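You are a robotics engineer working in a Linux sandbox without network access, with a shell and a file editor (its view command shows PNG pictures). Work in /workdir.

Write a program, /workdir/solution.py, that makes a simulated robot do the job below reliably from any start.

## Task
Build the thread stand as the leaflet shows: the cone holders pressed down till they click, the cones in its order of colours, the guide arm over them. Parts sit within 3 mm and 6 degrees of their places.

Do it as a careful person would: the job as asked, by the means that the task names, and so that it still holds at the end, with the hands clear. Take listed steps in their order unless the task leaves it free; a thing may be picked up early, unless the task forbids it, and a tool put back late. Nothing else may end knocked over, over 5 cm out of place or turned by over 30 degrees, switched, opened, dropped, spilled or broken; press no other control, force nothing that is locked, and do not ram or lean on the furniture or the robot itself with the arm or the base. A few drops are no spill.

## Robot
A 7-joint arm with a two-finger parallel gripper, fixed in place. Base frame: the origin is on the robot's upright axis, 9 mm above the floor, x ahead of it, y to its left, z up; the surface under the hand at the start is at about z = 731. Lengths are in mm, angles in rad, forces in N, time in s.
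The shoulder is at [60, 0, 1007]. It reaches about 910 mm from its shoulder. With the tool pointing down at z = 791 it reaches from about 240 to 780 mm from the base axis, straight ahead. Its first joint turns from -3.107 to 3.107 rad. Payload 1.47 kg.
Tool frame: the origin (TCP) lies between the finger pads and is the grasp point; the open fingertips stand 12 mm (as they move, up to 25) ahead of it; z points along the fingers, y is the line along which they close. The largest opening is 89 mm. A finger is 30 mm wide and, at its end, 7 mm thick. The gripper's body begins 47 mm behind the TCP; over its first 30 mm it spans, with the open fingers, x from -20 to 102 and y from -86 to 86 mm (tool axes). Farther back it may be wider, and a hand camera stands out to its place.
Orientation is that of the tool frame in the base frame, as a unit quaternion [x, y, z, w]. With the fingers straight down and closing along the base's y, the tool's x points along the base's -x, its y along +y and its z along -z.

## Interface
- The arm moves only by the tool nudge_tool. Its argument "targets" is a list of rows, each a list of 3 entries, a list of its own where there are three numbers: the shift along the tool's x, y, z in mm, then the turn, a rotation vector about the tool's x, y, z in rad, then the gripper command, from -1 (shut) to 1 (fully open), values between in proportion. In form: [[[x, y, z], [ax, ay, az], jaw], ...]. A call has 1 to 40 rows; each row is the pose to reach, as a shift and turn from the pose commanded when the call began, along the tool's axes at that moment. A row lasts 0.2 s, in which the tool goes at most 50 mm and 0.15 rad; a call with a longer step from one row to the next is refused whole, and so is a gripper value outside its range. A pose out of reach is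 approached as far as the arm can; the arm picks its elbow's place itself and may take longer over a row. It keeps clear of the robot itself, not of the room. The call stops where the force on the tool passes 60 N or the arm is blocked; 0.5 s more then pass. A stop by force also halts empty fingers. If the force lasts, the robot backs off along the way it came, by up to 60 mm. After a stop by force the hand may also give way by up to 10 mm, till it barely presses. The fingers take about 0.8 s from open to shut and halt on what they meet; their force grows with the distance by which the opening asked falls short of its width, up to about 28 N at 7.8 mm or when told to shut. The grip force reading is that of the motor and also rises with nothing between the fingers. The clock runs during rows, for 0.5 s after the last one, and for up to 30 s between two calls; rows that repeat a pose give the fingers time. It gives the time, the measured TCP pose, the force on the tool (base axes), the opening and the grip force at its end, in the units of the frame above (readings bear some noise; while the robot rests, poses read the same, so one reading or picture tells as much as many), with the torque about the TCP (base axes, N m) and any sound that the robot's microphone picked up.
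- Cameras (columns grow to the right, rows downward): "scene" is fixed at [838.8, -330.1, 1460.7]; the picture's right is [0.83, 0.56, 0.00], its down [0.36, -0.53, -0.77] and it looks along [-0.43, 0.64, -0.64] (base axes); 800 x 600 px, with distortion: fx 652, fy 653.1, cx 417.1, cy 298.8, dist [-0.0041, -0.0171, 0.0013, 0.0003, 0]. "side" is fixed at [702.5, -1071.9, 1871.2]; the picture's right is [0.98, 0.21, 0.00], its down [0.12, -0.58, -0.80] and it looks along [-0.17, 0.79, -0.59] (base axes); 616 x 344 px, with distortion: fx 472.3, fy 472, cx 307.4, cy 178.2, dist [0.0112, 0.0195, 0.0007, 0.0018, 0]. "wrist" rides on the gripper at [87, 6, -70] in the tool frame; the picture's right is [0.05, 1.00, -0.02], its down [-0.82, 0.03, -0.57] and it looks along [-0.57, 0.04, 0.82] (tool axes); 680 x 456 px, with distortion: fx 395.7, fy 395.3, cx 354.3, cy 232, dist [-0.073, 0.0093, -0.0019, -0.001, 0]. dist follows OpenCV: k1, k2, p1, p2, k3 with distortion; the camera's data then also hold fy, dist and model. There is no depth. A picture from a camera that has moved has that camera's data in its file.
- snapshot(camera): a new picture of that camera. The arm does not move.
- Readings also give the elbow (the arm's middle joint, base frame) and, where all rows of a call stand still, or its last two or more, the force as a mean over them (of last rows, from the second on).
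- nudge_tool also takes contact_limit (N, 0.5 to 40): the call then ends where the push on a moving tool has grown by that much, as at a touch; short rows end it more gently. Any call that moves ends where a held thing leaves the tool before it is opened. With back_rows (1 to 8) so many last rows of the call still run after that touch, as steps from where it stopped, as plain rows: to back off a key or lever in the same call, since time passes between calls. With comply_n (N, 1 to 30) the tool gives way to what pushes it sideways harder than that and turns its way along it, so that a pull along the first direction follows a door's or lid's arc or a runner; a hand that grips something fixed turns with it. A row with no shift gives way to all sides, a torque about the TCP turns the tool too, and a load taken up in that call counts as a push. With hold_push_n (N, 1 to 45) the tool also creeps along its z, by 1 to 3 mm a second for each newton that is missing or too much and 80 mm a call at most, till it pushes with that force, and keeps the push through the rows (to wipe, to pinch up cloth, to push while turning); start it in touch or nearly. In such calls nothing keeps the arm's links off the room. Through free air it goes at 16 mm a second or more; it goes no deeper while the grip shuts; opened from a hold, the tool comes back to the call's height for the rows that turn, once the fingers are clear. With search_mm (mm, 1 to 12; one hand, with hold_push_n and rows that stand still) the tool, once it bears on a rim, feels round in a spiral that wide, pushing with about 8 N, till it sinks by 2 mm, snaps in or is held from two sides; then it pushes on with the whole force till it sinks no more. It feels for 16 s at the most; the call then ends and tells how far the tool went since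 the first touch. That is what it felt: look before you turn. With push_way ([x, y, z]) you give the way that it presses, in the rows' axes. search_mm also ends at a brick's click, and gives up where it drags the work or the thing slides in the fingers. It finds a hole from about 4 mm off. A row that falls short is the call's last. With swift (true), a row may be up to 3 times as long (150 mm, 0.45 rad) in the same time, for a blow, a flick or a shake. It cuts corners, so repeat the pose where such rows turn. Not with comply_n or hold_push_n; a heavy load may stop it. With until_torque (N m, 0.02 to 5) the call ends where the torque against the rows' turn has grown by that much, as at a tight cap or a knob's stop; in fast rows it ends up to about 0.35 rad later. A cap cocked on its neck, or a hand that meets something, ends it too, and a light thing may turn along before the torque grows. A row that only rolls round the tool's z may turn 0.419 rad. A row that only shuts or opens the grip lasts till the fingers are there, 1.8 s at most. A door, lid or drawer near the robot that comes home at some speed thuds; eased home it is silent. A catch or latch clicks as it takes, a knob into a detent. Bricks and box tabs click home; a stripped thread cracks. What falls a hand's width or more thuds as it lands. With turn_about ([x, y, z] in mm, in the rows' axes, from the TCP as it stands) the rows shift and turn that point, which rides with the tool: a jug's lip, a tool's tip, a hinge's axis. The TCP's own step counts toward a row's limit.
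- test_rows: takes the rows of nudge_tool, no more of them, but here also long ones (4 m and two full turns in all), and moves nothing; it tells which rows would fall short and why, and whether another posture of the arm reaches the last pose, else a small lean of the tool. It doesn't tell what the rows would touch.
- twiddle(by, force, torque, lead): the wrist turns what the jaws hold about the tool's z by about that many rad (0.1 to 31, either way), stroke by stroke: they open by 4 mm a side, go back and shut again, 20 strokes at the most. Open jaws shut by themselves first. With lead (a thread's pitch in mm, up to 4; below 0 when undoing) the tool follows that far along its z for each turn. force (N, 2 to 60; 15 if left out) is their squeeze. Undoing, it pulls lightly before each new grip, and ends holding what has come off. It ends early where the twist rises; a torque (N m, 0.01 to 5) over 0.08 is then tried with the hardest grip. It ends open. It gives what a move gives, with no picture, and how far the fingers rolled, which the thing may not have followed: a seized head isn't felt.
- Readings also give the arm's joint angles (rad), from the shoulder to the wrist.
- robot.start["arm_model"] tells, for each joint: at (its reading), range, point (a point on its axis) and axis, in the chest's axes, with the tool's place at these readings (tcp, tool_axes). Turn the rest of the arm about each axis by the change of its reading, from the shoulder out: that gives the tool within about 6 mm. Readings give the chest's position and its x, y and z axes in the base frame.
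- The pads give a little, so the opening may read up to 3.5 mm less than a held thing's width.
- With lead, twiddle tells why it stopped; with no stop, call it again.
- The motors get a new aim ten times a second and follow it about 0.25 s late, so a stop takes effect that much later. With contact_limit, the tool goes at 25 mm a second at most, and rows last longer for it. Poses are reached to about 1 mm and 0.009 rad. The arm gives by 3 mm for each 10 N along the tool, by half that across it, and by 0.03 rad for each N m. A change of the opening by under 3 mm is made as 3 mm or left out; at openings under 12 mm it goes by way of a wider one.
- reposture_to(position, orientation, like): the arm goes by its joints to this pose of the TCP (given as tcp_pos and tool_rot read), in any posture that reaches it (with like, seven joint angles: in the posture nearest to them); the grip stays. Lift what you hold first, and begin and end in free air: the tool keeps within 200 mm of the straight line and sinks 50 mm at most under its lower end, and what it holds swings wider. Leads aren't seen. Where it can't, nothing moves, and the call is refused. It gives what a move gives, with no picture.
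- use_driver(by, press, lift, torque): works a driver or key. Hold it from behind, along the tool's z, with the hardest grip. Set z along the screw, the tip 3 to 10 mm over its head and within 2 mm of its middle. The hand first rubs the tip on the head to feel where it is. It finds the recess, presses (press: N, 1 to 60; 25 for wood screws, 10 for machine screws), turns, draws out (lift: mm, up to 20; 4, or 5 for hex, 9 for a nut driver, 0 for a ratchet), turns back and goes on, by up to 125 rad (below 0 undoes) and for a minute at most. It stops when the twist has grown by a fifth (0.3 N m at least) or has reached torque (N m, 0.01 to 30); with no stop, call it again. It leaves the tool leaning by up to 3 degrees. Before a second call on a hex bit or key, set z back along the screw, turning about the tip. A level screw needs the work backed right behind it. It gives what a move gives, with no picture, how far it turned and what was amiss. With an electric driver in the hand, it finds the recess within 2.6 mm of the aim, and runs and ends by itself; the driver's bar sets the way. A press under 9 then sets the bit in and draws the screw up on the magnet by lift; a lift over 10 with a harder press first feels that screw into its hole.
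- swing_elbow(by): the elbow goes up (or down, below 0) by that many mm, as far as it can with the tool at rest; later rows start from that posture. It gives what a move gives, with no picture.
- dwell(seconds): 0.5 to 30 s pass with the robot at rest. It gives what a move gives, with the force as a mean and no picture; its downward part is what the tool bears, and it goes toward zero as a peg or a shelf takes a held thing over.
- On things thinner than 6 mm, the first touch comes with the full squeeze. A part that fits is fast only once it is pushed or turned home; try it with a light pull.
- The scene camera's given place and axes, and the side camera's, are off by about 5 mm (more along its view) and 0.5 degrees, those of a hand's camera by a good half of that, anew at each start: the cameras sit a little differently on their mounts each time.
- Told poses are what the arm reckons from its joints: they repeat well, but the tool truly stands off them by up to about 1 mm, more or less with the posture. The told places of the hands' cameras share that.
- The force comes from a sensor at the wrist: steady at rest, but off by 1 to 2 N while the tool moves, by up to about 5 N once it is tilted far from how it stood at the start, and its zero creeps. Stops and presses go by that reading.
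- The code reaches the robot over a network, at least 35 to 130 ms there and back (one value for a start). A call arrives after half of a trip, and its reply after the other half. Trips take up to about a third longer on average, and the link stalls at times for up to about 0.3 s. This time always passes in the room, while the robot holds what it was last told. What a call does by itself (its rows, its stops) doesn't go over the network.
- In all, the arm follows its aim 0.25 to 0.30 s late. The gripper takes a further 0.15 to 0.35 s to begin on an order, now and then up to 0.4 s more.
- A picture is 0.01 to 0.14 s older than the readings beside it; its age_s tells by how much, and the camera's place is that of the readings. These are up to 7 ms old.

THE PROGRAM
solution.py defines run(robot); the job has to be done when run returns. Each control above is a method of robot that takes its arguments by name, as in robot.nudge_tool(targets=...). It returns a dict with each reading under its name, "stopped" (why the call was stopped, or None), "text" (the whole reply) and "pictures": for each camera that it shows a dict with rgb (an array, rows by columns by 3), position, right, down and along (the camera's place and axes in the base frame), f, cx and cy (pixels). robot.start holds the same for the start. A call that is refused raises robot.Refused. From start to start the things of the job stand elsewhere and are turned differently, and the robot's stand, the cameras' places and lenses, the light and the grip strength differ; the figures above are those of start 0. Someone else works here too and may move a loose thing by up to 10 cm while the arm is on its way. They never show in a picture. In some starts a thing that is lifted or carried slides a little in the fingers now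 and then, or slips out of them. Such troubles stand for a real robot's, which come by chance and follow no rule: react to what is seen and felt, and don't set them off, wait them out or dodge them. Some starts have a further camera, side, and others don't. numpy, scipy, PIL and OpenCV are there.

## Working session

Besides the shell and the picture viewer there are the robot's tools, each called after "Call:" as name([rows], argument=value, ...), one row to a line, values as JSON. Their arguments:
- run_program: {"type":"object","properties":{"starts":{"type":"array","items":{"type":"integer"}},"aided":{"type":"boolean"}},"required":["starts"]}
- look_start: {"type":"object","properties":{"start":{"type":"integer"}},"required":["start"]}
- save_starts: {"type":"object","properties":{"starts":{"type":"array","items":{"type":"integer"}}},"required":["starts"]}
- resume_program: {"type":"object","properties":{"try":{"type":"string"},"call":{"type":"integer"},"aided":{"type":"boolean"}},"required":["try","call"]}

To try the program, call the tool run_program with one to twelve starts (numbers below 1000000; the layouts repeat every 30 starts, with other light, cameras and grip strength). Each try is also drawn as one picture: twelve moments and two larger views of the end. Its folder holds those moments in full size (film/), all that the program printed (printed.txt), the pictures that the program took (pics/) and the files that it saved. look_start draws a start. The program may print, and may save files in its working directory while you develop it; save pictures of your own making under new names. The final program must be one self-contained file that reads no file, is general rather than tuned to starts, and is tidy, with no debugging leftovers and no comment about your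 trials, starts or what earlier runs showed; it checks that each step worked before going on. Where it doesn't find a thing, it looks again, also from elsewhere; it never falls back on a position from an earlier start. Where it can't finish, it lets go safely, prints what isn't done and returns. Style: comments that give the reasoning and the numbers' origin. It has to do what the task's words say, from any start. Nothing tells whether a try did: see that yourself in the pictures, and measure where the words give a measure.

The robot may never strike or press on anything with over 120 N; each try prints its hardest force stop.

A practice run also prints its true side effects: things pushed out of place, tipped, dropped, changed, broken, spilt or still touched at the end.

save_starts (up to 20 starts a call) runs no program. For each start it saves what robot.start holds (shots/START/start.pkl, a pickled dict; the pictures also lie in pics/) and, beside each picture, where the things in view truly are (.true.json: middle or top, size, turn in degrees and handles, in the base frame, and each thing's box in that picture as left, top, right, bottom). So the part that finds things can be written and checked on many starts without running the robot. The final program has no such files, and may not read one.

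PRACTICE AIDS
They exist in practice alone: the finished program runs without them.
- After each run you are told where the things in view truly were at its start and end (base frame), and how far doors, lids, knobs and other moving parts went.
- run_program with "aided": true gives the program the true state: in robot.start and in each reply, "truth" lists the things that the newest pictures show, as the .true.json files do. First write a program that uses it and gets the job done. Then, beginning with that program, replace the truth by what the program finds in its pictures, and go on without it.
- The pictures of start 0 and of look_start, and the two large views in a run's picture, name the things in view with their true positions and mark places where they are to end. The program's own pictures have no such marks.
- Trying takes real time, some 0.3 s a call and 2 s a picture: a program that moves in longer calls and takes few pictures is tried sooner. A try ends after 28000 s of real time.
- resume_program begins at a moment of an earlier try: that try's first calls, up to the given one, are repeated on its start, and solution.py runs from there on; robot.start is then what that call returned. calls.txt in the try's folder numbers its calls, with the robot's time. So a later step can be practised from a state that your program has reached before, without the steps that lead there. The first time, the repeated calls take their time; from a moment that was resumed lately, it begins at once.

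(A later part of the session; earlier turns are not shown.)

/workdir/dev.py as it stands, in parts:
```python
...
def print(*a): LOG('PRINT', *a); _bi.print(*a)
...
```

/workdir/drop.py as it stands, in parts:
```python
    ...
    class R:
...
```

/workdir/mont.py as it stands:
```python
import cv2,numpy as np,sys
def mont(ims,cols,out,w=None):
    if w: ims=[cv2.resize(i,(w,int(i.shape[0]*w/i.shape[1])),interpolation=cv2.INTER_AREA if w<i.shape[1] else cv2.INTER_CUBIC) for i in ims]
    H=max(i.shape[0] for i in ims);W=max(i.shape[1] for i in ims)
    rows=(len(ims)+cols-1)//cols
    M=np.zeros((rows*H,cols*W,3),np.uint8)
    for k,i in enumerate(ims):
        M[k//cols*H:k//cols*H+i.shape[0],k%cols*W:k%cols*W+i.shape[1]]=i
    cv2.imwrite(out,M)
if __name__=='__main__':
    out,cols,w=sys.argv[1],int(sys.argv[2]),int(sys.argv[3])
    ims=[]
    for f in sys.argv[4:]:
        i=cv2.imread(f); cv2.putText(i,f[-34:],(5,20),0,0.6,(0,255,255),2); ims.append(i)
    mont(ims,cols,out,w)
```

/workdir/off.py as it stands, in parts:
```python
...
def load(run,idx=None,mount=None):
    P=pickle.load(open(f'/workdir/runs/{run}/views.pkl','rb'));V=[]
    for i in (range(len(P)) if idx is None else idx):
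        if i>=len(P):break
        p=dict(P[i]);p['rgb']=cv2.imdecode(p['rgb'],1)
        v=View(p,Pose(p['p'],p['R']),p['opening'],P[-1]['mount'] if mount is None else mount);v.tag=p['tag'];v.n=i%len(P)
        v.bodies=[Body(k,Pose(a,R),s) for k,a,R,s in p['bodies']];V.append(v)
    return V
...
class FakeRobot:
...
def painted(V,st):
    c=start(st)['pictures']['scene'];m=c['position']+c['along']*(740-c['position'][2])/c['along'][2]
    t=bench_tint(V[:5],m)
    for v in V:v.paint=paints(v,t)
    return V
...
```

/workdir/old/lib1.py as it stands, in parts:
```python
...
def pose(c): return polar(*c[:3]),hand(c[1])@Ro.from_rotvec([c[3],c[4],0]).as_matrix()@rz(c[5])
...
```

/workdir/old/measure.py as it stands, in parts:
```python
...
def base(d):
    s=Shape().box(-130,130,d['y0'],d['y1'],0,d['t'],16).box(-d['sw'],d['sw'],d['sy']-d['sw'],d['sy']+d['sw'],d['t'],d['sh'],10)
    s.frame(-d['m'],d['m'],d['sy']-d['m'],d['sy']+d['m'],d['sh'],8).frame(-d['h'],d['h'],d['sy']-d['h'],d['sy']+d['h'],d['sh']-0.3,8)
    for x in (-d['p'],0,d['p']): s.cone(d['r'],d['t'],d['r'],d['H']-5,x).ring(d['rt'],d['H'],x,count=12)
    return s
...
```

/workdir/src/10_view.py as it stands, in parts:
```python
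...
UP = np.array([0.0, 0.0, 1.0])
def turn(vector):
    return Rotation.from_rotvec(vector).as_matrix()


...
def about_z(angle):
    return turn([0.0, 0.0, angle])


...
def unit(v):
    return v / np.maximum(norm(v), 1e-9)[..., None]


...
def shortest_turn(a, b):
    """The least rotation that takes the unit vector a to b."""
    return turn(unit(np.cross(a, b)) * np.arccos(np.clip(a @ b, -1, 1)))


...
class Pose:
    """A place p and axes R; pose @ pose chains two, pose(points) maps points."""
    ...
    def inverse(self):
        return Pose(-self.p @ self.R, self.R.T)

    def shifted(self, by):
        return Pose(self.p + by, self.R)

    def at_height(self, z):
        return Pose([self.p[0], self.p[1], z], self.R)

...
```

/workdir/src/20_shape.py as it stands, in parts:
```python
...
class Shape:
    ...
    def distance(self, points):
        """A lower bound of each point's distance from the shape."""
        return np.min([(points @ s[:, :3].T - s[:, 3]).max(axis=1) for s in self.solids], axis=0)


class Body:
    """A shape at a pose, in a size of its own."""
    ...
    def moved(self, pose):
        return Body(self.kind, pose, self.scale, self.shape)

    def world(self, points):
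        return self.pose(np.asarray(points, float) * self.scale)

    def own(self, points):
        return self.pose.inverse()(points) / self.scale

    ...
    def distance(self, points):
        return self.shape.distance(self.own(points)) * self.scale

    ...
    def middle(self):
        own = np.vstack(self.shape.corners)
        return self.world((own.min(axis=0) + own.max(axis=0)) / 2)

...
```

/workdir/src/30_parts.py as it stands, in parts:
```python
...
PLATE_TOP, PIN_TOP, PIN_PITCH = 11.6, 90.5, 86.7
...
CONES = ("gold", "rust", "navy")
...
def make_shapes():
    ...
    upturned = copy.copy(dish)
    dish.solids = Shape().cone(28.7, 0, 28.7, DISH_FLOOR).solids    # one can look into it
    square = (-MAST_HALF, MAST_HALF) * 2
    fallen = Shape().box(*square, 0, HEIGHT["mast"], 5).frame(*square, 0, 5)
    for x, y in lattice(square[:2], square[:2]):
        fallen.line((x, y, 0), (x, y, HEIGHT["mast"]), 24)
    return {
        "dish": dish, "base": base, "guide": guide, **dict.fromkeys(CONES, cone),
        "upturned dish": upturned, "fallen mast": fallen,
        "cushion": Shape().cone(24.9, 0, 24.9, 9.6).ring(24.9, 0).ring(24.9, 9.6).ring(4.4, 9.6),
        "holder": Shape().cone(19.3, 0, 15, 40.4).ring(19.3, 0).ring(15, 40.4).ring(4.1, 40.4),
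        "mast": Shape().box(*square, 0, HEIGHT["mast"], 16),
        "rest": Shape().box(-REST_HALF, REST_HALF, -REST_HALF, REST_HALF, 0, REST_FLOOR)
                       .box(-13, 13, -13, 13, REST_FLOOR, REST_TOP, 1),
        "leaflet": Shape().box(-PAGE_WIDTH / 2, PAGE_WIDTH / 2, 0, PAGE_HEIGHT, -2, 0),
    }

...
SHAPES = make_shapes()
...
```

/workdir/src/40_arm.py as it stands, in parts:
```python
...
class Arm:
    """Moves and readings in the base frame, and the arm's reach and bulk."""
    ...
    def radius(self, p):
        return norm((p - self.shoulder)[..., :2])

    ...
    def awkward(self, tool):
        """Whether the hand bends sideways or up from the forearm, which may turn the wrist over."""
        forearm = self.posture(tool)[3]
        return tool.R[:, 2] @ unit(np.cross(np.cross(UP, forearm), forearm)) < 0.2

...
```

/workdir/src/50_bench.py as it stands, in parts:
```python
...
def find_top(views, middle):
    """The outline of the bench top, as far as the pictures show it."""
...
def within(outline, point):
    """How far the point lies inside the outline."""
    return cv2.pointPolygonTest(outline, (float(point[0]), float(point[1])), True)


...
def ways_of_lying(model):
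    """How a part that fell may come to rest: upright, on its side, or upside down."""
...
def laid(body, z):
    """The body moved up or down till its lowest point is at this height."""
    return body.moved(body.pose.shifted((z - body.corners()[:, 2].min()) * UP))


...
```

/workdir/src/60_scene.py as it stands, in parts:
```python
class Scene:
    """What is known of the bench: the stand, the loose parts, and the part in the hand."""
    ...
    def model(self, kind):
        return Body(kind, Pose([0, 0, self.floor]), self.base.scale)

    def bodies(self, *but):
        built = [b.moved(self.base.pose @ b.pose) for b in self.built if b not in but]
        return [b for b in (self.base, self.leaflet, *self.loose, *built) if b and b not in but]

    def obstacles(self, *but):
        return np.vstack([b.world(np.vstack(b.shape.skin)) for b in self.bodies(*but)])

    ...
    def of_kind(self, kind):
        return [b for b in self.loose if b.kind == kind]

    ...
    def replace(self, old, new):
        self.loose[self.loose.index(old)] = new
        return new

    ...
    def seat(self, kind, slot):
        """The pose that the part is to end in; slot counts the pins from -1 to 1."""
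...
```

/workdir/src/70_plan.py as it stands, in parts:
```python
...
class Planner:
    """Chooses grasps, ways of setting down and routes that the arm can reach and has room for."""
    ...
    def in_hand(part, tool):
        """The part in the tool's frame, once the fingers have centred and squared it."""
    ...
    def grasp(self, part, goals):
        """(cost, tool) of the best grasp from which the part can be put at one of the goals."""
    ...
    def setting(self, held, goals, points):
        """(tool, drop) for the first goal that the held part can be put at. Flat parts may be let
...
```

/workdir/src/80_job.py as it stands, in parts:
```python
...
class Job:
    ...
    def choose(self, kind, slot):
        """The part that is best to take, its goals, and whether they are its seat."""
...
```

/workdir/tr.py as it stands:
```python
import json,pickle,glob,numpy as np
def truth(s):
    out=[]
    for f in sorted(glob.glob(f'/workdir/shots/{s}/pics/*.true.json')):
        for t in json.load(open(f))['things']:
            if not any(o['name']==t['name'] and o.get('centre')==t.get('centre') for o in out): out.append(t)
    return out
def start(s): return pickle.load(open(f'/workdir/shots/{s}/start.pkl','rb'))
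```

```bash
cd /workdir && sed -n '680,830p' runs/021_start15/log.txt | grep -v "ROUTE\|raise_elbow\|repose<\| miss \|anew" | sed 's/  */ /g; s/<[a-z_<]* \[/ [/' | cut -c1-170; grep -n "fallen\|STANDING" runs/021_start15/log.txt | head -30;  grep -n "fallen\|STANDING" runs/021_start89/log.txt | head -30; cat off.py
```

```text
GRASP holder [499.08 -0.35 769.32 -0.15 0.03 -1.77] 4.928
 664.8 glide [ 529.1 -170.9 817.7] F [ 0.1 -0.5 0.5] op 54.7 0.1 q3 -0.1/-0.2 
 667.4 lower [ 529. -171.1 769.3] F [-0.3 -0.4 0.1] op 54.7 0.2 q3 -0.2/-0.1 
 VIEW 93 pick<mount
SIGHT holder [ 531.48 -147.6 755.58] [-0.88 1.17 -0.02] yaw -6.827 tilt 1.686 sup 0.508 col 0.961
 669.4 grip [ 529.3 -171.3 769.3] F [-0.2 -0.4 0.4] op 37.7 27.8 q3 -0.2/-0.1 
GRIP 36.543 37.7 27.8
 678.3 glide [ 525.7 -362.7 812.1] F [ 0.2 -0.7 0.3] op 37.7 27.6 q3 -0.3/0.2 
 VIEW 94 set_down<mount
HELD [25.49 -0.49 9.8 ] [-0.03 0.49 0.51] [ 0.04 1.5 -0.01] 0.485 0.485
 680.0 glide [ 525.1 -363.5 793.6] F [ 0.1 -0.7 0.4] op 37.7 27.6 q3 -0.3/0.2 
 683.3 lower [ 525. -363.9 771.7] F [ 0. -0.8 1.4] op 37.7 27.1 q3 -0.3/0.2 stopped in row 12: the force on the tool changed by 
 684.9 grip [ 525. -363.9 771.7] F [-0.1 -0.7 0.5] op 48.4 0.0 q3 -0.3/0.2 
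 687.3 glide [ 524.8 -363.7 898.1] F [ 0. -0.7 0.2] op 48.4 0.0 q3 -0.3/0.2 
 691.5 glide [ 408.4 -329.7 1065.2] F [-0.1 -0.1 0. ] op 88.3 0.0 q3 -0.3/-0.3 
 VIEW 95 look_round<set_down<mount
 694.9 glide [ 535.5 -435.9 1065.4] F [-0.3 -0.4 0. ] op 88.3 0.0 q3 -0.5/0.2 
 VIEW 96 look_round<set_down<mount
 697.3 glide [ 548.4 -263.4 1066.6] F [-0.3 -0.3 0.3] op 88.3 0.0 q3 -0.3/-0.1 
 VIEW 97 look_round<set_down<mount
 share navy [None, 0.89783406, 0.34408072]
ANEW holder (array([ 522.91, -361.29, 753.56]), 1.6707963267948966)
TRUE ((523, -362, 751), 97)
 702.2 glide [ 519.3 -358.6 894.8] F [-0.3 -0.3 0.3] op 88.3 0.0 q3 -0.4/0.2 
 VIEW 98 pick<mount
SIGHT holder [ 539.64 -375.55 755.48] [ 0.35 -0.77 -0.21] yaw -129.017 tilt 1.689 sup 0.817 col 0.99
GRASP holder [582.9 -0.66 767.08 0. 0. 0.02] 0.009
 704.2 glide [ 519.5 -359.5 815.6] F [-0.2 -0.4 0.3] op 54.5 0.2 q3 -0.4/0.3 
 707.9 lower [ 519.2 -358.9 766.9] F [ 0.1 -0.3 0.3] op 54.5 0.1 q3 -0.1/0.1 
 VIEW 99 pick<mount
SIGHT holder [ 539.37 -375.69 754.58] [-0.27 -0.13 -0.9 ] yaw -129.74 tilt 1.688 sup 0.633 col 0.982
 710.0 grip [ 519.2 -358.7 767. ] F [ 0.1 -0.3 0.4] op 37.2 28.1 q3 -0.1/0.1 
GRIP 36.543 37.2 28.1
 712.4 glide [ 522.2 -360.8 811.3] F [ 0. -0.5 0.1] op 37.2 27.4 q3 -0.1/0.1 
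 VIEW 100 set_down<mount
HELD [25.85 -0.16 12.85] [-0.56 0.16 0.41] [-0.01 0.07 0. ] 0.657 0.627
 714.2 glide [ 523.3 -361.4 791.4] F [-0.1 -0.5 0. ] op 37.2 27.2 q3 -0.1/0.1 
 717.0 lower [ 523.1 -361.3 769.6] F [ 0.1 -0.7 -0.3] op 37.2 27.4 q3 -0.1/0.1 
 718.6 grip [ 523.1 -361.3 769.5] F [-0.1 -0.7 0.2] op 48.0 0.0 q3 -0.1/0.1 
 721.0 glide [ 522.4 -361.8 896.7] F [-0.1 -0.6 -0.1] op 48.0 0.0 q3 -0.1/0.1 
 723.8 glide [ 434.8 -413.4 1065.2] F [-0.3 -0.4 0.1] op 88.3 0.0 q3 -0.2/-0.0 
 VIEW 101 look_round<set_down<mount
 726.2 glide [ 595.5 -349.5 1065.4] F [-0.1 -0.3 0. ] op 88.3 0.1 q3 -0.1/0.0 
 VIEW 102 look_round<set_down<mount
 728.7 glide [ 456.8 -260. 1065.2] F [ 0. -0.2 0.4] op 88.3 0.0 q3 -0.1/-0.1 
 VIEW 103 look_round<set_down<mount
ANEW holder (array([ 525.61, -362.67, 753.56]), 1.6707963267948966)
TRUE ((525, -363, 751), 97)
 733.7 glide [ 522.2 -359.4 895.5] F [-0.1 -0.6 0.4] op 88.3 0.1 q3 -0.1/0.1 
 VIEW 104 pick<mount
SIGHT holder [ 542.51 -376.27 755.47] [ 0.06 -0.69 -0.22] yaw -127.788 tilt 1.688 sup 0.814 col 0.989
GRASP holder [585.59 -0.66 767.1 0. 0. -0. ] 0.001
 735.7 glide [ 522.3 -360. 815.4] F [-0.1 -0.6 0.3] op 54.5 0.1 q3 -0.1/0.1 
 738.2 lower [ 522. -360. 767.1] F [-0.3 -0.6 0.3] op 54.5 0.1 q3 -0.1/0.1 
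 VIEW 105 pick<mount
SIGHT holder [ 542.52 -376.29 754.5 ] [ 0.01 -0.03 -0.97] yaw -128.239 tilt 1.689 sup 0.651 col 0.981
 740.2 grip [ 522. -360. 767.3] F [-0.3 -0.5 0.4] op 37.2 27.0 q3 -0.1/0.1 
GRIP 36.543 37.2 27.0
 742.6 glide [ 522.4 -361.3 811.9] F [-0.1 -0.4 -0.1] op 37.2 26.8 q3 -0.1/0.1 
 VIEW 106 set_down<mount
HELD [25.64 -0.13 12.79] [-0.57 0.13 -0. ] [-0.02 0.12 0. ] 0.619 0.597
 744.4 glide [ 522.9 -362. 791.6] F [ 0. -0.8 0. ] op 37.2 27.4 q3 -0.1/0.1 
 747.3 lower [ 522.6 -362.1 769.7] F [-0.1 -0.7 0.2] op 37.2 27.2 q3 -0.1/0.1 
 748.9 grip [ 522.5 -362.1 769.7] F [ 0. -0.5 0.4] op 48.0 0.1 q3 -0.1/0.1 
 751.3 glide [ 523. -361.2 896.8] F [-0.1 -0.5 0.4] op 48.0 0.2 q3 -0.1/0.1 
 753.7 glide [ 524.8 -436.7 1065.7] F [-0.3 -0.3 0.2] op 88.3 0.0 q3 -0.2/0.1 
 VIEW 107 look_round<set_down<mount
 756.2 glide [ 555.1 -265.7 1065.5] F [-0.4 -0.3 -0.1] op 88.3 0.1 q3 -0.1/-0.0 
 VIEW 108 look_round<set_down<mount
 758.6 glide [ 409.1 -319.8 1065.5] F [-0.4 -0.2 -0.1] op 88.3 0.1 q3 -0.1/-0.1 
 VIEW 109 look_round<set_down<mount
 share navy [0.8768413, 0.46119598, None]
ANEW holder (array([ 524.63, -363.04, 753.56]), 1.6707963267948966)
TRUE ((524, -363, 751), 97)
 763.7 glide [ 520.8 -360.1 894.9] F [-0.2 -0.4 0.3] op 88.3 0.1 q3 -0.1/0.1 
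 VIEW 110 pick<mount
SIGHT holder [ 541.51 -376.75 755.44] [-0.05 -0.9 -0.25] yaw -127.513 tilt 1.688 sup 0.807 col 0.988
GRASP holder [585.1 -0.66 767.06 0. 0. -0.01] 0.005
 765.7 glide [ 520.8 -361.1 815.2] F [ 0. -0.5 0.5] op 54.5 0.1 q3 -0.1/0.1 
 768.3 lower [ 521.3 -360.6 766.7] F [ 0. -0.5 0.3] op 54.5 0.1 q3 -0.1/0.1 
 VIEW 111 pick<mount
SIGHT holder [ 541.21 -376.86 754.48] [-0.3 -0.12 -0.96] yaw -128.134 tilt 1.688 sup 0.619 col 0.981
 770.3 grip [ 521.3 -360.6 767.1] F [ 0. -0.5 0.3] op 37.2 27.3 q3 -0.1/0.1 
GRIP 36.543 37.2 27.3
 772.7 glide [ 522.4 -361.5 810.8] F [-0.3 -0.4 0.3] op 37.2 27.0 q3 -0.1/0.1 
 VIEW 112 set_down<mount
HELD [25.66 -0.15 12.73] [-0.07 0.15 0.13] [-0.01 0. 0. ] 0.655 0.655
 774.5 glide [ 522.6 -361.9 791.6] F [ 0. -0.6 0.2] op 37.2 27.5 q3 -0.1/0.1 
 777.5 lower [ 523.1 -361.7 769.5] F [-0.2 -0.5 0.4] op 37.2 27.8 q3 -0.1/0.1 
 779.1 grip [ 523.2 -361.7 769.6] F [-0.2 -0.5 0.5] op 48.0 0.0 q3 -0.1/0.1 
 781.5 glide [ 523.1 -361.8 896.8] F [ 0. -0.5 0.3] op 48.0 0.0 q3 -0.1/0.1 
 783.8 glide [ 594.9 -359. 1065.9] F [-0.2 -0.3 0.1] op 88.8 0.1 q3 -0.1/0.1 
13:STANDING [ 620.58 -206.21  742.85] [-1.21 -2.9   8.07] 21.875 0.695
14:STANDING [ 620.58 -206.21  742.85] [-1.21 -2.9   8.07] 21.875 0.695
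32:STANDING [ 617.38 -205.14  743.44] [-1.01 -0.1   8.03] 20.671 0.727
33:STANDING [ 617.38 -205.14  743.44] [-1.01 -0.1   8.03] 20.671 0.727
1142:   fallen [751.3   24.56 750.08] 1.628 0.469
1143:   fallen [753.77  25.61 744.31] 1.561 0.492
1144:   fallen [747.77  41.53 741.32] 1.577 0.462
1145:   fallen [597.67  28.78 749.51] 1.619 0.293
1146:STANDING [ 639.85 -161.18  743.44] [21.46 43.86  8.03] -8.263 0.153
1147:STANDING [526.71 -77.16 735.41] [-91.69 127.87   0.  ] 1.996 0.48
1148:STANDING [580.73 -11.99 735.41] [ 11.73 -28.49   0.  ] 32.892 0.36
1165:   fallen [265.08  76.59 744.29] 1.566 0.394
1166:   fallen [589.16 116.37 741.71] 1.573 0.283
1167:STANDING [ 586.74 -169.59  735.41] [-31.65  35.44   0.  ] -7.691 0.169
1168:STANDING [502.21 -82.72 735.41] [-116.18  122.31    0.  ] 53.231 0.072
1169:STANDING [503.96  30.76 735.41] [ 37.36 -40.54   0.  ] 1.449 0.284
1185:   fallen [381.7  669.21 741.49] 1.573 0.51
1186:   fallen [596.53 694.95 740.67] 1.575 0.511
1187:   fallen [380.94 669.17 741.43] 1.572 0.512
1188:   fallen [570.79 691.8  741.02] 1.575 0.515
1189:STANDING [ 573.51 -173.19  735.41] [-44.88  31.85   0.  ] 17.344 0.17
1190:STANDING [534.75 -77.77 735.41] [-83.64 127.27   0.  ] 10.926 0.292
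1191:STANDING [491.19  67.34 735.41] [24.59 -3.96  0.  ] -32.682 0.423
1220:   fallen [409.25 667.52 759.31] 1.706 0.361
1221:STANDING [426.03 680.44 735.41] [-24.47  -0.06   0.  ] 6.256 0.265
1236:STANDING [ 588.82 -207.1   743.44] [-29.57  -2.07   8.03] -15.42 0.188
1237:STANDING [537.42 -94.37 735.41] [-80.97 110.67   0.  ] 50.985 0.484
1238:STANDING [528.37 697.15 735.41] [77.87 16.65  0.  ] -4.099 0.371
1254:STANDING [331.29 602.38 735.41] [-16.81  86.58   0.  ] 4.303 0.2
1269:   fallen [392.41 666.03 741.61] 1.572 0.568
13:STANDING [664.12 355.75 744.18] [-9.42 20.93  8.2 ] 47.728 0.414
14:STANDING [663.3  355.76 744.18] [-10.24  20.93   8.2 ] 50.846 0.411
34:STANDING [668.78 355.87 744.31] [-7.16 20.95  7.98] 49.629 0.608
35:STANDING [668.78 355.87 744.31] [-7.16 20.95  7.98] 49.629 0.608
607:   fallen [701.16 418.6  743.64] 1.574 0.705
608:   fallen [701.21 418.64 743.68] 1.575 0.705
609:   fallen [701.51 418.74 744.1 ] 1.586 0.707
610:   fallen [701.12 418.62 743.71] 1.574 0.705
611:STANDING [641.35 361.16 736.33] [-34.59  26.24   0.  ] 33.441 0.175
612:STANDING [584.36 396.39 736.33] [-91.58  61.47   0.  ] 66.106 0.198
613:STANDING [521.66 425.88 736.33] [-26.14  32.38   0.  ] 19.704 0.265
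646:   fallen [700.   101.97 742.69] 1.57 0.737
647:   fallen [699.97 101.89 742.66] 1.571 0.739
648:   fallen [699.99 101.96 742.68] 1.571 0.738
649:   fallen [699.98 101.93 742.64] 1.571 0.738
650:STANDING [688.62 324.14 744.31] [ 12.68 -10.78   7.98] 6.107 0.196
651:STANDING [560.29 301.56 736.33] [-115.65  -33.36    0.  ] 53.354 0.137
652:STANDING [715.   111.21 736.33] [27.36 38.84  0.  ] 35.301 0.178
import glob,sys,time,pickle
LOG=lambda *a: print(*[round(float(x),3) if isinstance(x,float) else x for x in a]); REC=lambda *a: None
for f in sorted(glob.glob('/workdir/src/*.py')): exec(compile(open(f).read(),f,'exec'))
from tr import *
from mont import mont
np.set_printoptions(precision=2,suppress=True,linewidth=200)
def load(run,idx=None,mount=None):
    P=pickle.load(open(f'/workdir/runs/{run}/views.pkl','rb'));V=[]
    for i in (range(len(P)) if idx is None else idx):
        if i>=len(P):break
        p=dict(P[i]);p['rgb']=cv2.imdecode(p['rgb'],1)
        v=View(p,Pose(p['p'],p['R']),p['opening'],P[-1]['mount'] if mount is None else mount);v.tag=p['tag'];v.n=i%len(P)
        v.bodies=[Body(k,Pose(a,R),s) for k,a,R,s in p['bodies']];V.append(v)
    return V
def draw(v,bodies=None,k=1,gam=0.8):
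    im=cv2.resize((255*(v.rgb[...,::-1]/255.)**gam).astype(np.uint8),None,fx=k,fy=k,interpolation=cv2.INTER_CUBIC)
    for b in (v.bodies if bodies is None else bodies):
        for q in (b.trace(v,b.edges_in(v))[0]+.5)*k-.5: cv2.circle(im,tuple(int(x) for x in np.round(q*8)),7,(255,0,255),-1,16,3)
    cv2.putText(im,f'{v.n} {v.tag[:30]}',(5,20),0,0.6,(0,255,255),2)
    return im
class FakeRobot:
    def __init__(s,st): s.start=start(st)
def painted(V,st):
    c=start(st)['pictures']['scene'];m=c['position']+c['along']*(740-c['position'][2])/c['along'][2]
    t=bench_tint(V[:5],m)
    for v in V:v.paint=paints(v,t)
    return V
if __name__=='__main__':
    V=load(sys.argv[1],eval(sys.argv[2]));mont([draw(v) for v in V],int(sys.argv[3]),'/workdir/v/a.png',int(sys.argv[4]))
```

View /workdir/runs/021_start26/film.png

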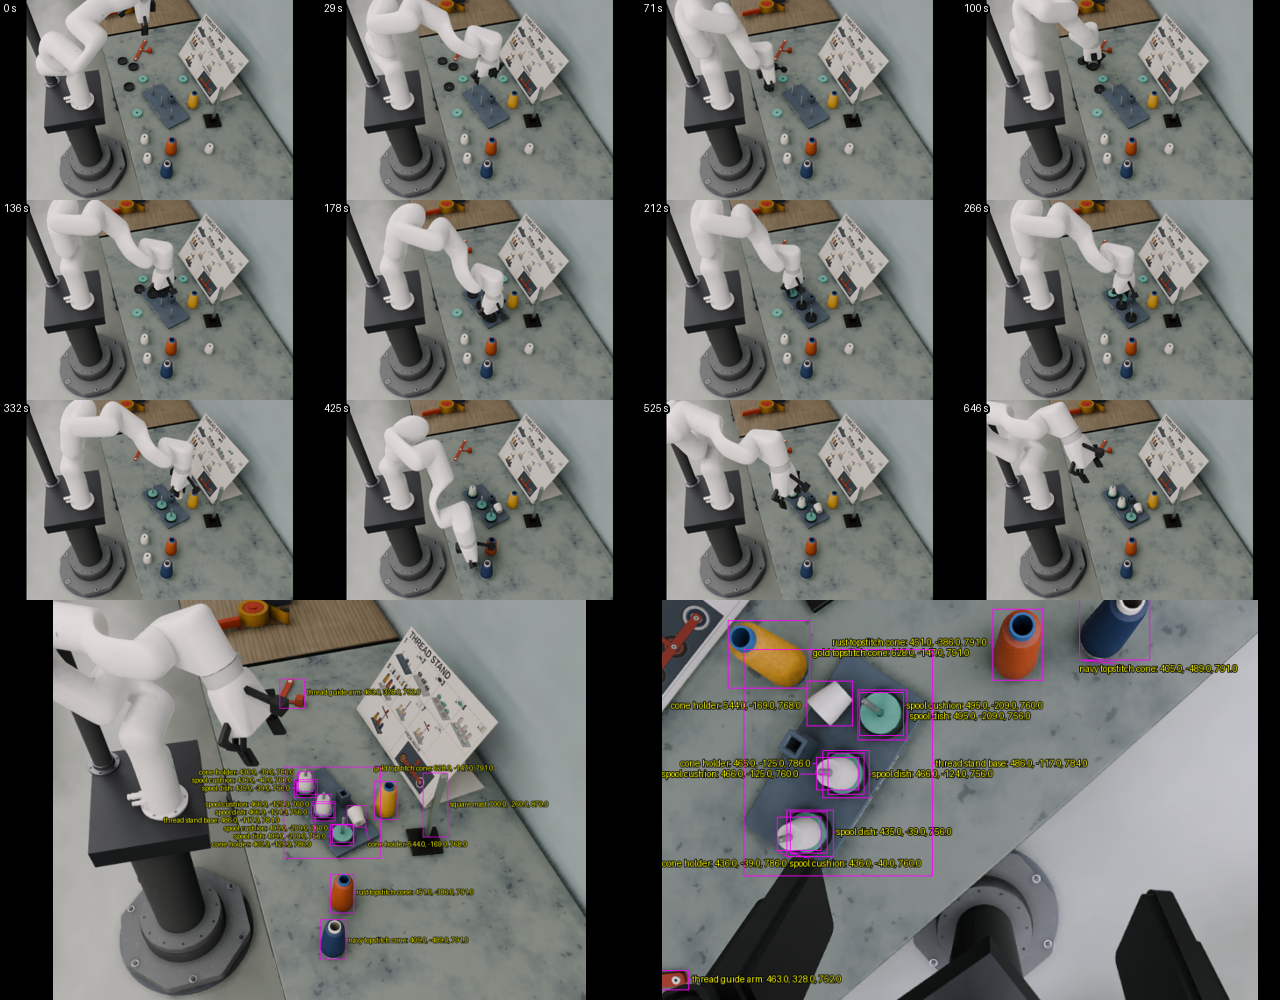

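```bash
cd /workdir && cat tr.py; ls shots/3; ls shots/3/pics; python3 -c "
import json;d=json.load(open('shots/3/pics/000_scene.true.json'));print(type(d));print(str(d)[:900])"; grep -n "ANEW\|GRASP\|PRINT\|HELD\|RIM\|PLACED\|OVER SEAT" runs/021_start15/log.txt | sed -n '/^931/,/^1060/p' | cut -c1-150 | head -20; sed -n 995,1012p runs/021_start15/log.txt | cut -c1-200
```

```text
import json,pickle,glob,numpy as np
def truth(s):
    out=[]
    for f in sorted(glob.glob(f'/workdir/shots/{s}/pics/*.true.json')):
        for t in json.load(open(f))['things']:
            if not any(o['name']==t['name'] and o.get('centre')==t.get('centre') for o in out): out.append(t)
    return out
def start(s): return pickle.load(open(f'/workdir/shots/{s}/start.pkl','rb'))
pics
start.pkl
000_scene.json
000_scene.png
000_scene.true.json
000_side.json
000_side.png
000_side.true.json
000_wrist.json
000_wrist.png
000_wrist.true.json
<class 'dict'>
{'time_s': 0.0, 'things': [{'name': 'spool dish', 'centre': [610.0, 30.0, 754.0], 'size': [63.0, 63.0, 12.0], 'yaw': -49.0, 'tilt': 0, 'foot_top_z': [749.0, 760.0], 'box': [397, 305, 423, 324]}, {'name': 'spool cushion', 'centre': [595.0, 172.0, 754.0], 'size': [54.0, 54.0, 11.0], 'yaw': -22.0, 'tilt': 0, 'foot_top_z': [749.0, 759.0], 'box': [378, 338, 402, 356]}, {'name': 'gold topstitch cone', 'centre': [607.0, -131.0, 806.0], 'size': [59.0, 59.0, 114.0], 'yaw': 126.0, 'tilt': 0, 'foot_top_z': [749.0, 862.0], 'box': [426, 245, 448, 291]}, {'name': 'spool dish', 'centre': [524.0, 475.0, 754.0], 'size': [63.0, 63.0, 12.0], 'yaw': 67.0, 'tilt': 0, 'foot_top_z': [749.0, 760.0], 'box': [341, 422, 372, 448]}, {'name': 'spool cushion', 'centre': [462.0, 212.0, 754.0], 'size': [54.0, 54.0, 11.0], 'yaw': 31.0, 'tilt': 0, 'foot_top_z': [749.0, 759.0], 'box':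 [424, 361, 449, 380]}, {'name': 'rust
931:ANEW holder (array([ 623.5 , -447.34,  753.56]), 1.6707963267948966)
937:GRASP holder [721.01  -0.67 769.28  -0.12   0.09   0.93] 1.365
949:HELD [-24.37   0.07  10.17] [-0.57 -0.07  0.28] [0.01 0.71 0.  ] 0.831 0.791
975:ANEW holder (array([ 572.31, -400.28,  753.56]), 1.6707963267948966)
981:GRASP holder [644.23  -0.68 771.51   0.47   0.29   2.13] 4.366
993:HELD [-17.19  -0.09  30.86] [0.26 0.02 0.24] [0.06 0.03 0.14] 0.885 0.881
1005:OVER SEAT [ 0.91 -0.68 -2.09] 0
1008:PRINT cone holder: the arm fell short of its goal
1020:PLACED holder [ 0.17 -0.12  1.03] 0.341 0.736 0.914
1027:GRASP gold [431.1   -0.52 821.8    0.     0.    -0.  ] 0.0
1038:HELD [-0.62 -0.04 93.08] [0.1  0.07 6.18] [-0.03 -0.15 -0.  ] 0.784 0.459
1044:OVER SEAT [0.74 0.15 0.3 ] 0
1049:PLACED gold [ 0.35 -0.    0.02] 0.249 0.77 0.718
1056:GRASP rust [511.21  -0.45 821.8    0.     0.    -0.  ] 0.0
1067:HELD [ 0.17 -0.05 87.39] [-0.31  0.06  0.5 ] [-0.01 -0.05 -0.  ] 0.785 0.77
1073:OVER SEAT [ 0.98 -0.02 -0.52] 0
1078:PLACED rust [ 0.02 -0.13  0.78] 0.339 0.833 0.713
1084:GRASP navy [611.32  -0.15 821.8    0.     0.     0.  ] 0.0
1095:HELD [-0.28  0.1  90.54] [-0.11  0.01  3.25] [-0.08 -0.03 -0.  ] 0.676 0.493
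1101:OVER SEAT [ 0.38 -0.13 -1.16] 0
    906.8 glide<thread<insert<mount [492.4 -72.2 864.6] F [-0.2  0.   0. ] op 37.7 28.1 q3 0.6/3.0  
    909.6 lower<thread<insert<mount [492.4 -72.  849.6] F [-0.2  0.2  0. ] op 37.7 28.1 q3 0.6/3.1  
    912.1 lower<insert<mount [492.6 -72.4 808. ] F [ 0.5 -0.4 -1.1] op 37.7 27.8 q3 2.6/3.1  
    916.1 press_till_click<insert<mount [493.2 -72.4 793.7] F [-4.9  1.6 11.1] op 37.7 27.1 q3 2.8/3.1  
      miss [ 0.61 -0.58  5.11]
PRESS 4 [ 0.61 -0.58  1.11] [-4.9  1.6 11.1] 
    917.5 press_till_click<insert<mount [493.4 -72.5 790.3] F [-5.6  1.9 12.4] op 37.7 27.5 q3 2.9/3.1 {'heard': 'snap'} 
      miss [ 0.81 -0.68  5.71]
PRESS 8 [ 0.81 -0.68 -2.29] [-5.6  1.9 12.4] snap
    918.3 press_till_click<insert<mount [493.5 -72.5 790.5] F [0.2 1.8 0.5] op 37.7 27.8 q3 2.9/3.1  
OVER SEAT [ 0.91 -0.68 -2.09] 0
    920.0 grip<let_go<insert<mount [492.9 -73.7 790.4] F [-0.4  0.1  0.1] op 48.0 0.1 q3 2.9/3.1  
    921.5 glide<let_go<insert<mount [492.9 -72.6 832.2] F [-0.3 -0.1  0.4] op 48.0 0.1 q3 1.9/3.1 {'out of reach, approached as far as the arm can': 'row 3 (row 3: joint 5, 7 at its end (1 is at the s
PRINT cone holder: the arm fell short of its goal
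    922.7 grip<recover<mount [493.  -72.7 832.2] F [-0.4 -0.1  0.2] op 48.0 0.0 q3 1.9/3.1  
    924.6 glide<recover<mount [493.2 -72.  895.4] F [-0.4  0.   0. ] op 48.0 0.0 q3 1.1/2.9  
ROUTE 135.0 0 40.209
    927.2 glide<travel<rise<untwist<face [ 492.8  -72.8 1129.3] F [-0.3  0.   0.1] op 88.8 0.1 q3 -0.2/1.9  
```

```bash
cd /workdir && python3 - <<'E'
from tr import *
m=start(0)['arm_model']
print(m['range'])
E
cat > t11.py <<'E'
from off import *
import sys
LOG=lambda *a:None
import off; off.LOG=LOG
def scene_of(run):
    st=int(run.split('start')[1]); V=load(run,range(5)); painted(V,st%30)
    B=V[0].bodies; base=[b for b in B if b.kind=='base'][0]
    sc=Scene(find_top(V,base.pose.p),base); sc.leaflet=[b for b in B if b.kind=='leaflet'][0]
    sc.loose=[b for b in B if b.kind not in('base','leaflet')]
    return sc,Arm(FakeRobot(st%30))
STEPS=[(k,s) for k in('dish','cushion','holder') for s in(-1,0,1)]+list(zip(CONES,(-1,0,1)))+[('mast',0),('guide',0)]
def case(sc0,arm,rng,kinds,near_stand):
    sc=copy.copy(sc0); sc.loose=list(sc0.loose); sc.built=[]
    n=rng.choice([i for i,s in enumerate(STEPS) if s[0] in kinds])
    for k,s in STEPS[:n]:
        sc.loose.remove(sc.of_kind(k)[0]); sc.built.append(Body(k,sc.base.pose.inverse()@sc.seat(k,s),sc.base.scale))
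    k,s=STEPS[n]; old=sc.of_kind(k)[0]; sc.loose.remove(old)
    for _ in range(3000):
        if k=='mast': b=laid(Body('mast',Pose(R=turn([np.pi/2,0,0])),sc.base.scale,SHAPES['fallen mast']),sc.floor)
        else:
            W=ways_of_lying(sc.model(k)); b=W[{'dish':rng.choice([0,2]),'cushion':0,'guide':rng.choice([0,1])}.get(k,rng.choice([1,1,1,1,1,1,1,2]))]
        at=(sc.base.middle()+rng.normal(0,70,3)) if near_stand else old.middle()+rng.uniform(0,.6)*(sc.seat(k,s).p-old.middle())+rng.normal(0,60,3)
        b=b.moved(Pose(b.pose.p,about_z(rng.uniform(0,6.28))@b.pose.R)); b=b.moved(b.pose.shifted((at-b.middle())*[1,1,0]))
        o=sc.base.own(b.middle())
        if abs(o[0])<130 and -41<o[1]<83: b=b.moved(b.pose.shifted(PLATE_TOP*sc.base.scale*UP))
        skin=b.world(np.vstack(b.shape.skin))
        if within(sc.top,b.middle())>30 and arm.radius(b.middle())<790 and min(min(x.distance(skin).min(),b.distance(x.world(np.vstack(x.shape.skin))).min()) for x in sc.bodies())>-0.5: break
    others=sc.of_kind(k); sc.loose=[x for x in sc.loose if x not in others]+[Body('rest',x.pose,x.scale,x.shape) for x in others]+[b]
    return sc,k,s,b
def play(sc,arm,k,s):
    job=Job.__new__(Job); job.arm,job.scene,job.plan=arm,sc,Planner(arm,sc); out=''
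    for i in range(4):
        job.stopovers=i
        try: part,goals,direct=job.choose(k,s)
        except Trouble: return out+'X'
        tool=job.plan.grasp(part,goals)[1]; held=job.plan.in_hand(part,tool)
        t2=job.plan.setting(held,goals,sc.obstacles(part))[0]
        out+=('D' if direct else 's')+"'"*(int(arm.awkward(tool))+int(arm.awkward(t2)))
        if direct: return out
        new=held.moved(t2@held.pose)
        if k in('dish','guide') and new.pose.tilt>1: new=Body(k,Pose(new.pose.p,about_z(new.pose.yaw)).at_height(sc.floor),new.scale)
        elif k in('dish','guide'): new=Body(k,new.pose,new.scale)
        elif new.pose.tilt>1 and k!='mast':
            ax=new.pose.R[:,2]; new=laid(new.moved(Pose(new.pose.p,shortest_turn(ax,unit(unit(ax*[1,1,0])-0.1*UP))@new.pose.R)),sc.floor)
        sc.replace(part,new)
    return out+'L'
if __name__=='__main__':
    from collections import Counter
    kinds=sys.argv[1].split(','); near=int(sys.argv[2]); C=Counter(); t0=time.time(); worst=0
    for run in sorted(glob.glob('runs/020_*')):
        sc0,arm=scene_of(run[5:]); rng=np.random.default_rng(1)
        for _ in range(int(sys.argv[3])):
            sc,k,s,b=case(sc0,arm,rng,kinds,near); t=time.time(); C['%.1f %s'%(b.pose.tilt,play(sc,arm,k,s))]+=1; worst=max(worst,time.time()-t)
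    print(kinds,near,sorted(C.items()),round(time.time()-t0),round(worst))
E
nproc; export OMP_NUM_THREADS=1 OPENBLAS_NUM_THREADS=1; for a in "holder 0" "holder 1" "gold,rust,navy 0" "gold,rust,navy 1"; do timeout 550 python3 t11.py $a 3 & done; wait
```

```text
[[-3.05433, 3.05433], [-2.02458, 2.05949], [-3.05433, 3.05433], [-0.05236, 3.15905], [-3.05433, 3.05433], [-1.65806, 3.10669], [-3.05433, 3.05433]]
2
['gold', 'rust', 'navy'] 1 [('1.7 D', 15), ('1.7 X', 5), ("1.7 s'D", 1), ('1.7 sD', 5), ("1.7 sD'", 2), ('3.1 X', 3), ('3.1 sD', 5)] 117 17
['gold', 'rust', 'navy'] 0 [('1.7 D', 20), ("1.7 D'", 1), ('1.7 X', 2), ('1.7 sD', 1), ("1.7 sD'", 3), ('3.1 X', 1), ('3.1 sD', 5), ("3.1 sD'", 1), ('3.1 ssD', 1), ("3.1 ssD'", 1)] 134 19
['holder'] 1 [('1.7 D', 10), ("1.7 D'", 3), ('1.7 X', 8), ('1.7 sD', 6), ("1.7 sD'", 1), ('3.1 X', 2), ('3.1 sD', 3), ('3.1 ssD', 1), ('3.1 ssssL', 2)] 140 23
['holder'] 0 [('1.7 D', 9), ("1.7 D'", 6), ('1.7 X', 2), ("1.7 s'D", 1), ('1.7 sD', 5), ("1.7 sD'", 3), ('1.7 ssssL', 3), ('3.1 X', 1), ('3.1 sD', 2), ('3.1 ssD', 2), ("3.1 ssD'", 2)] 149 22
```

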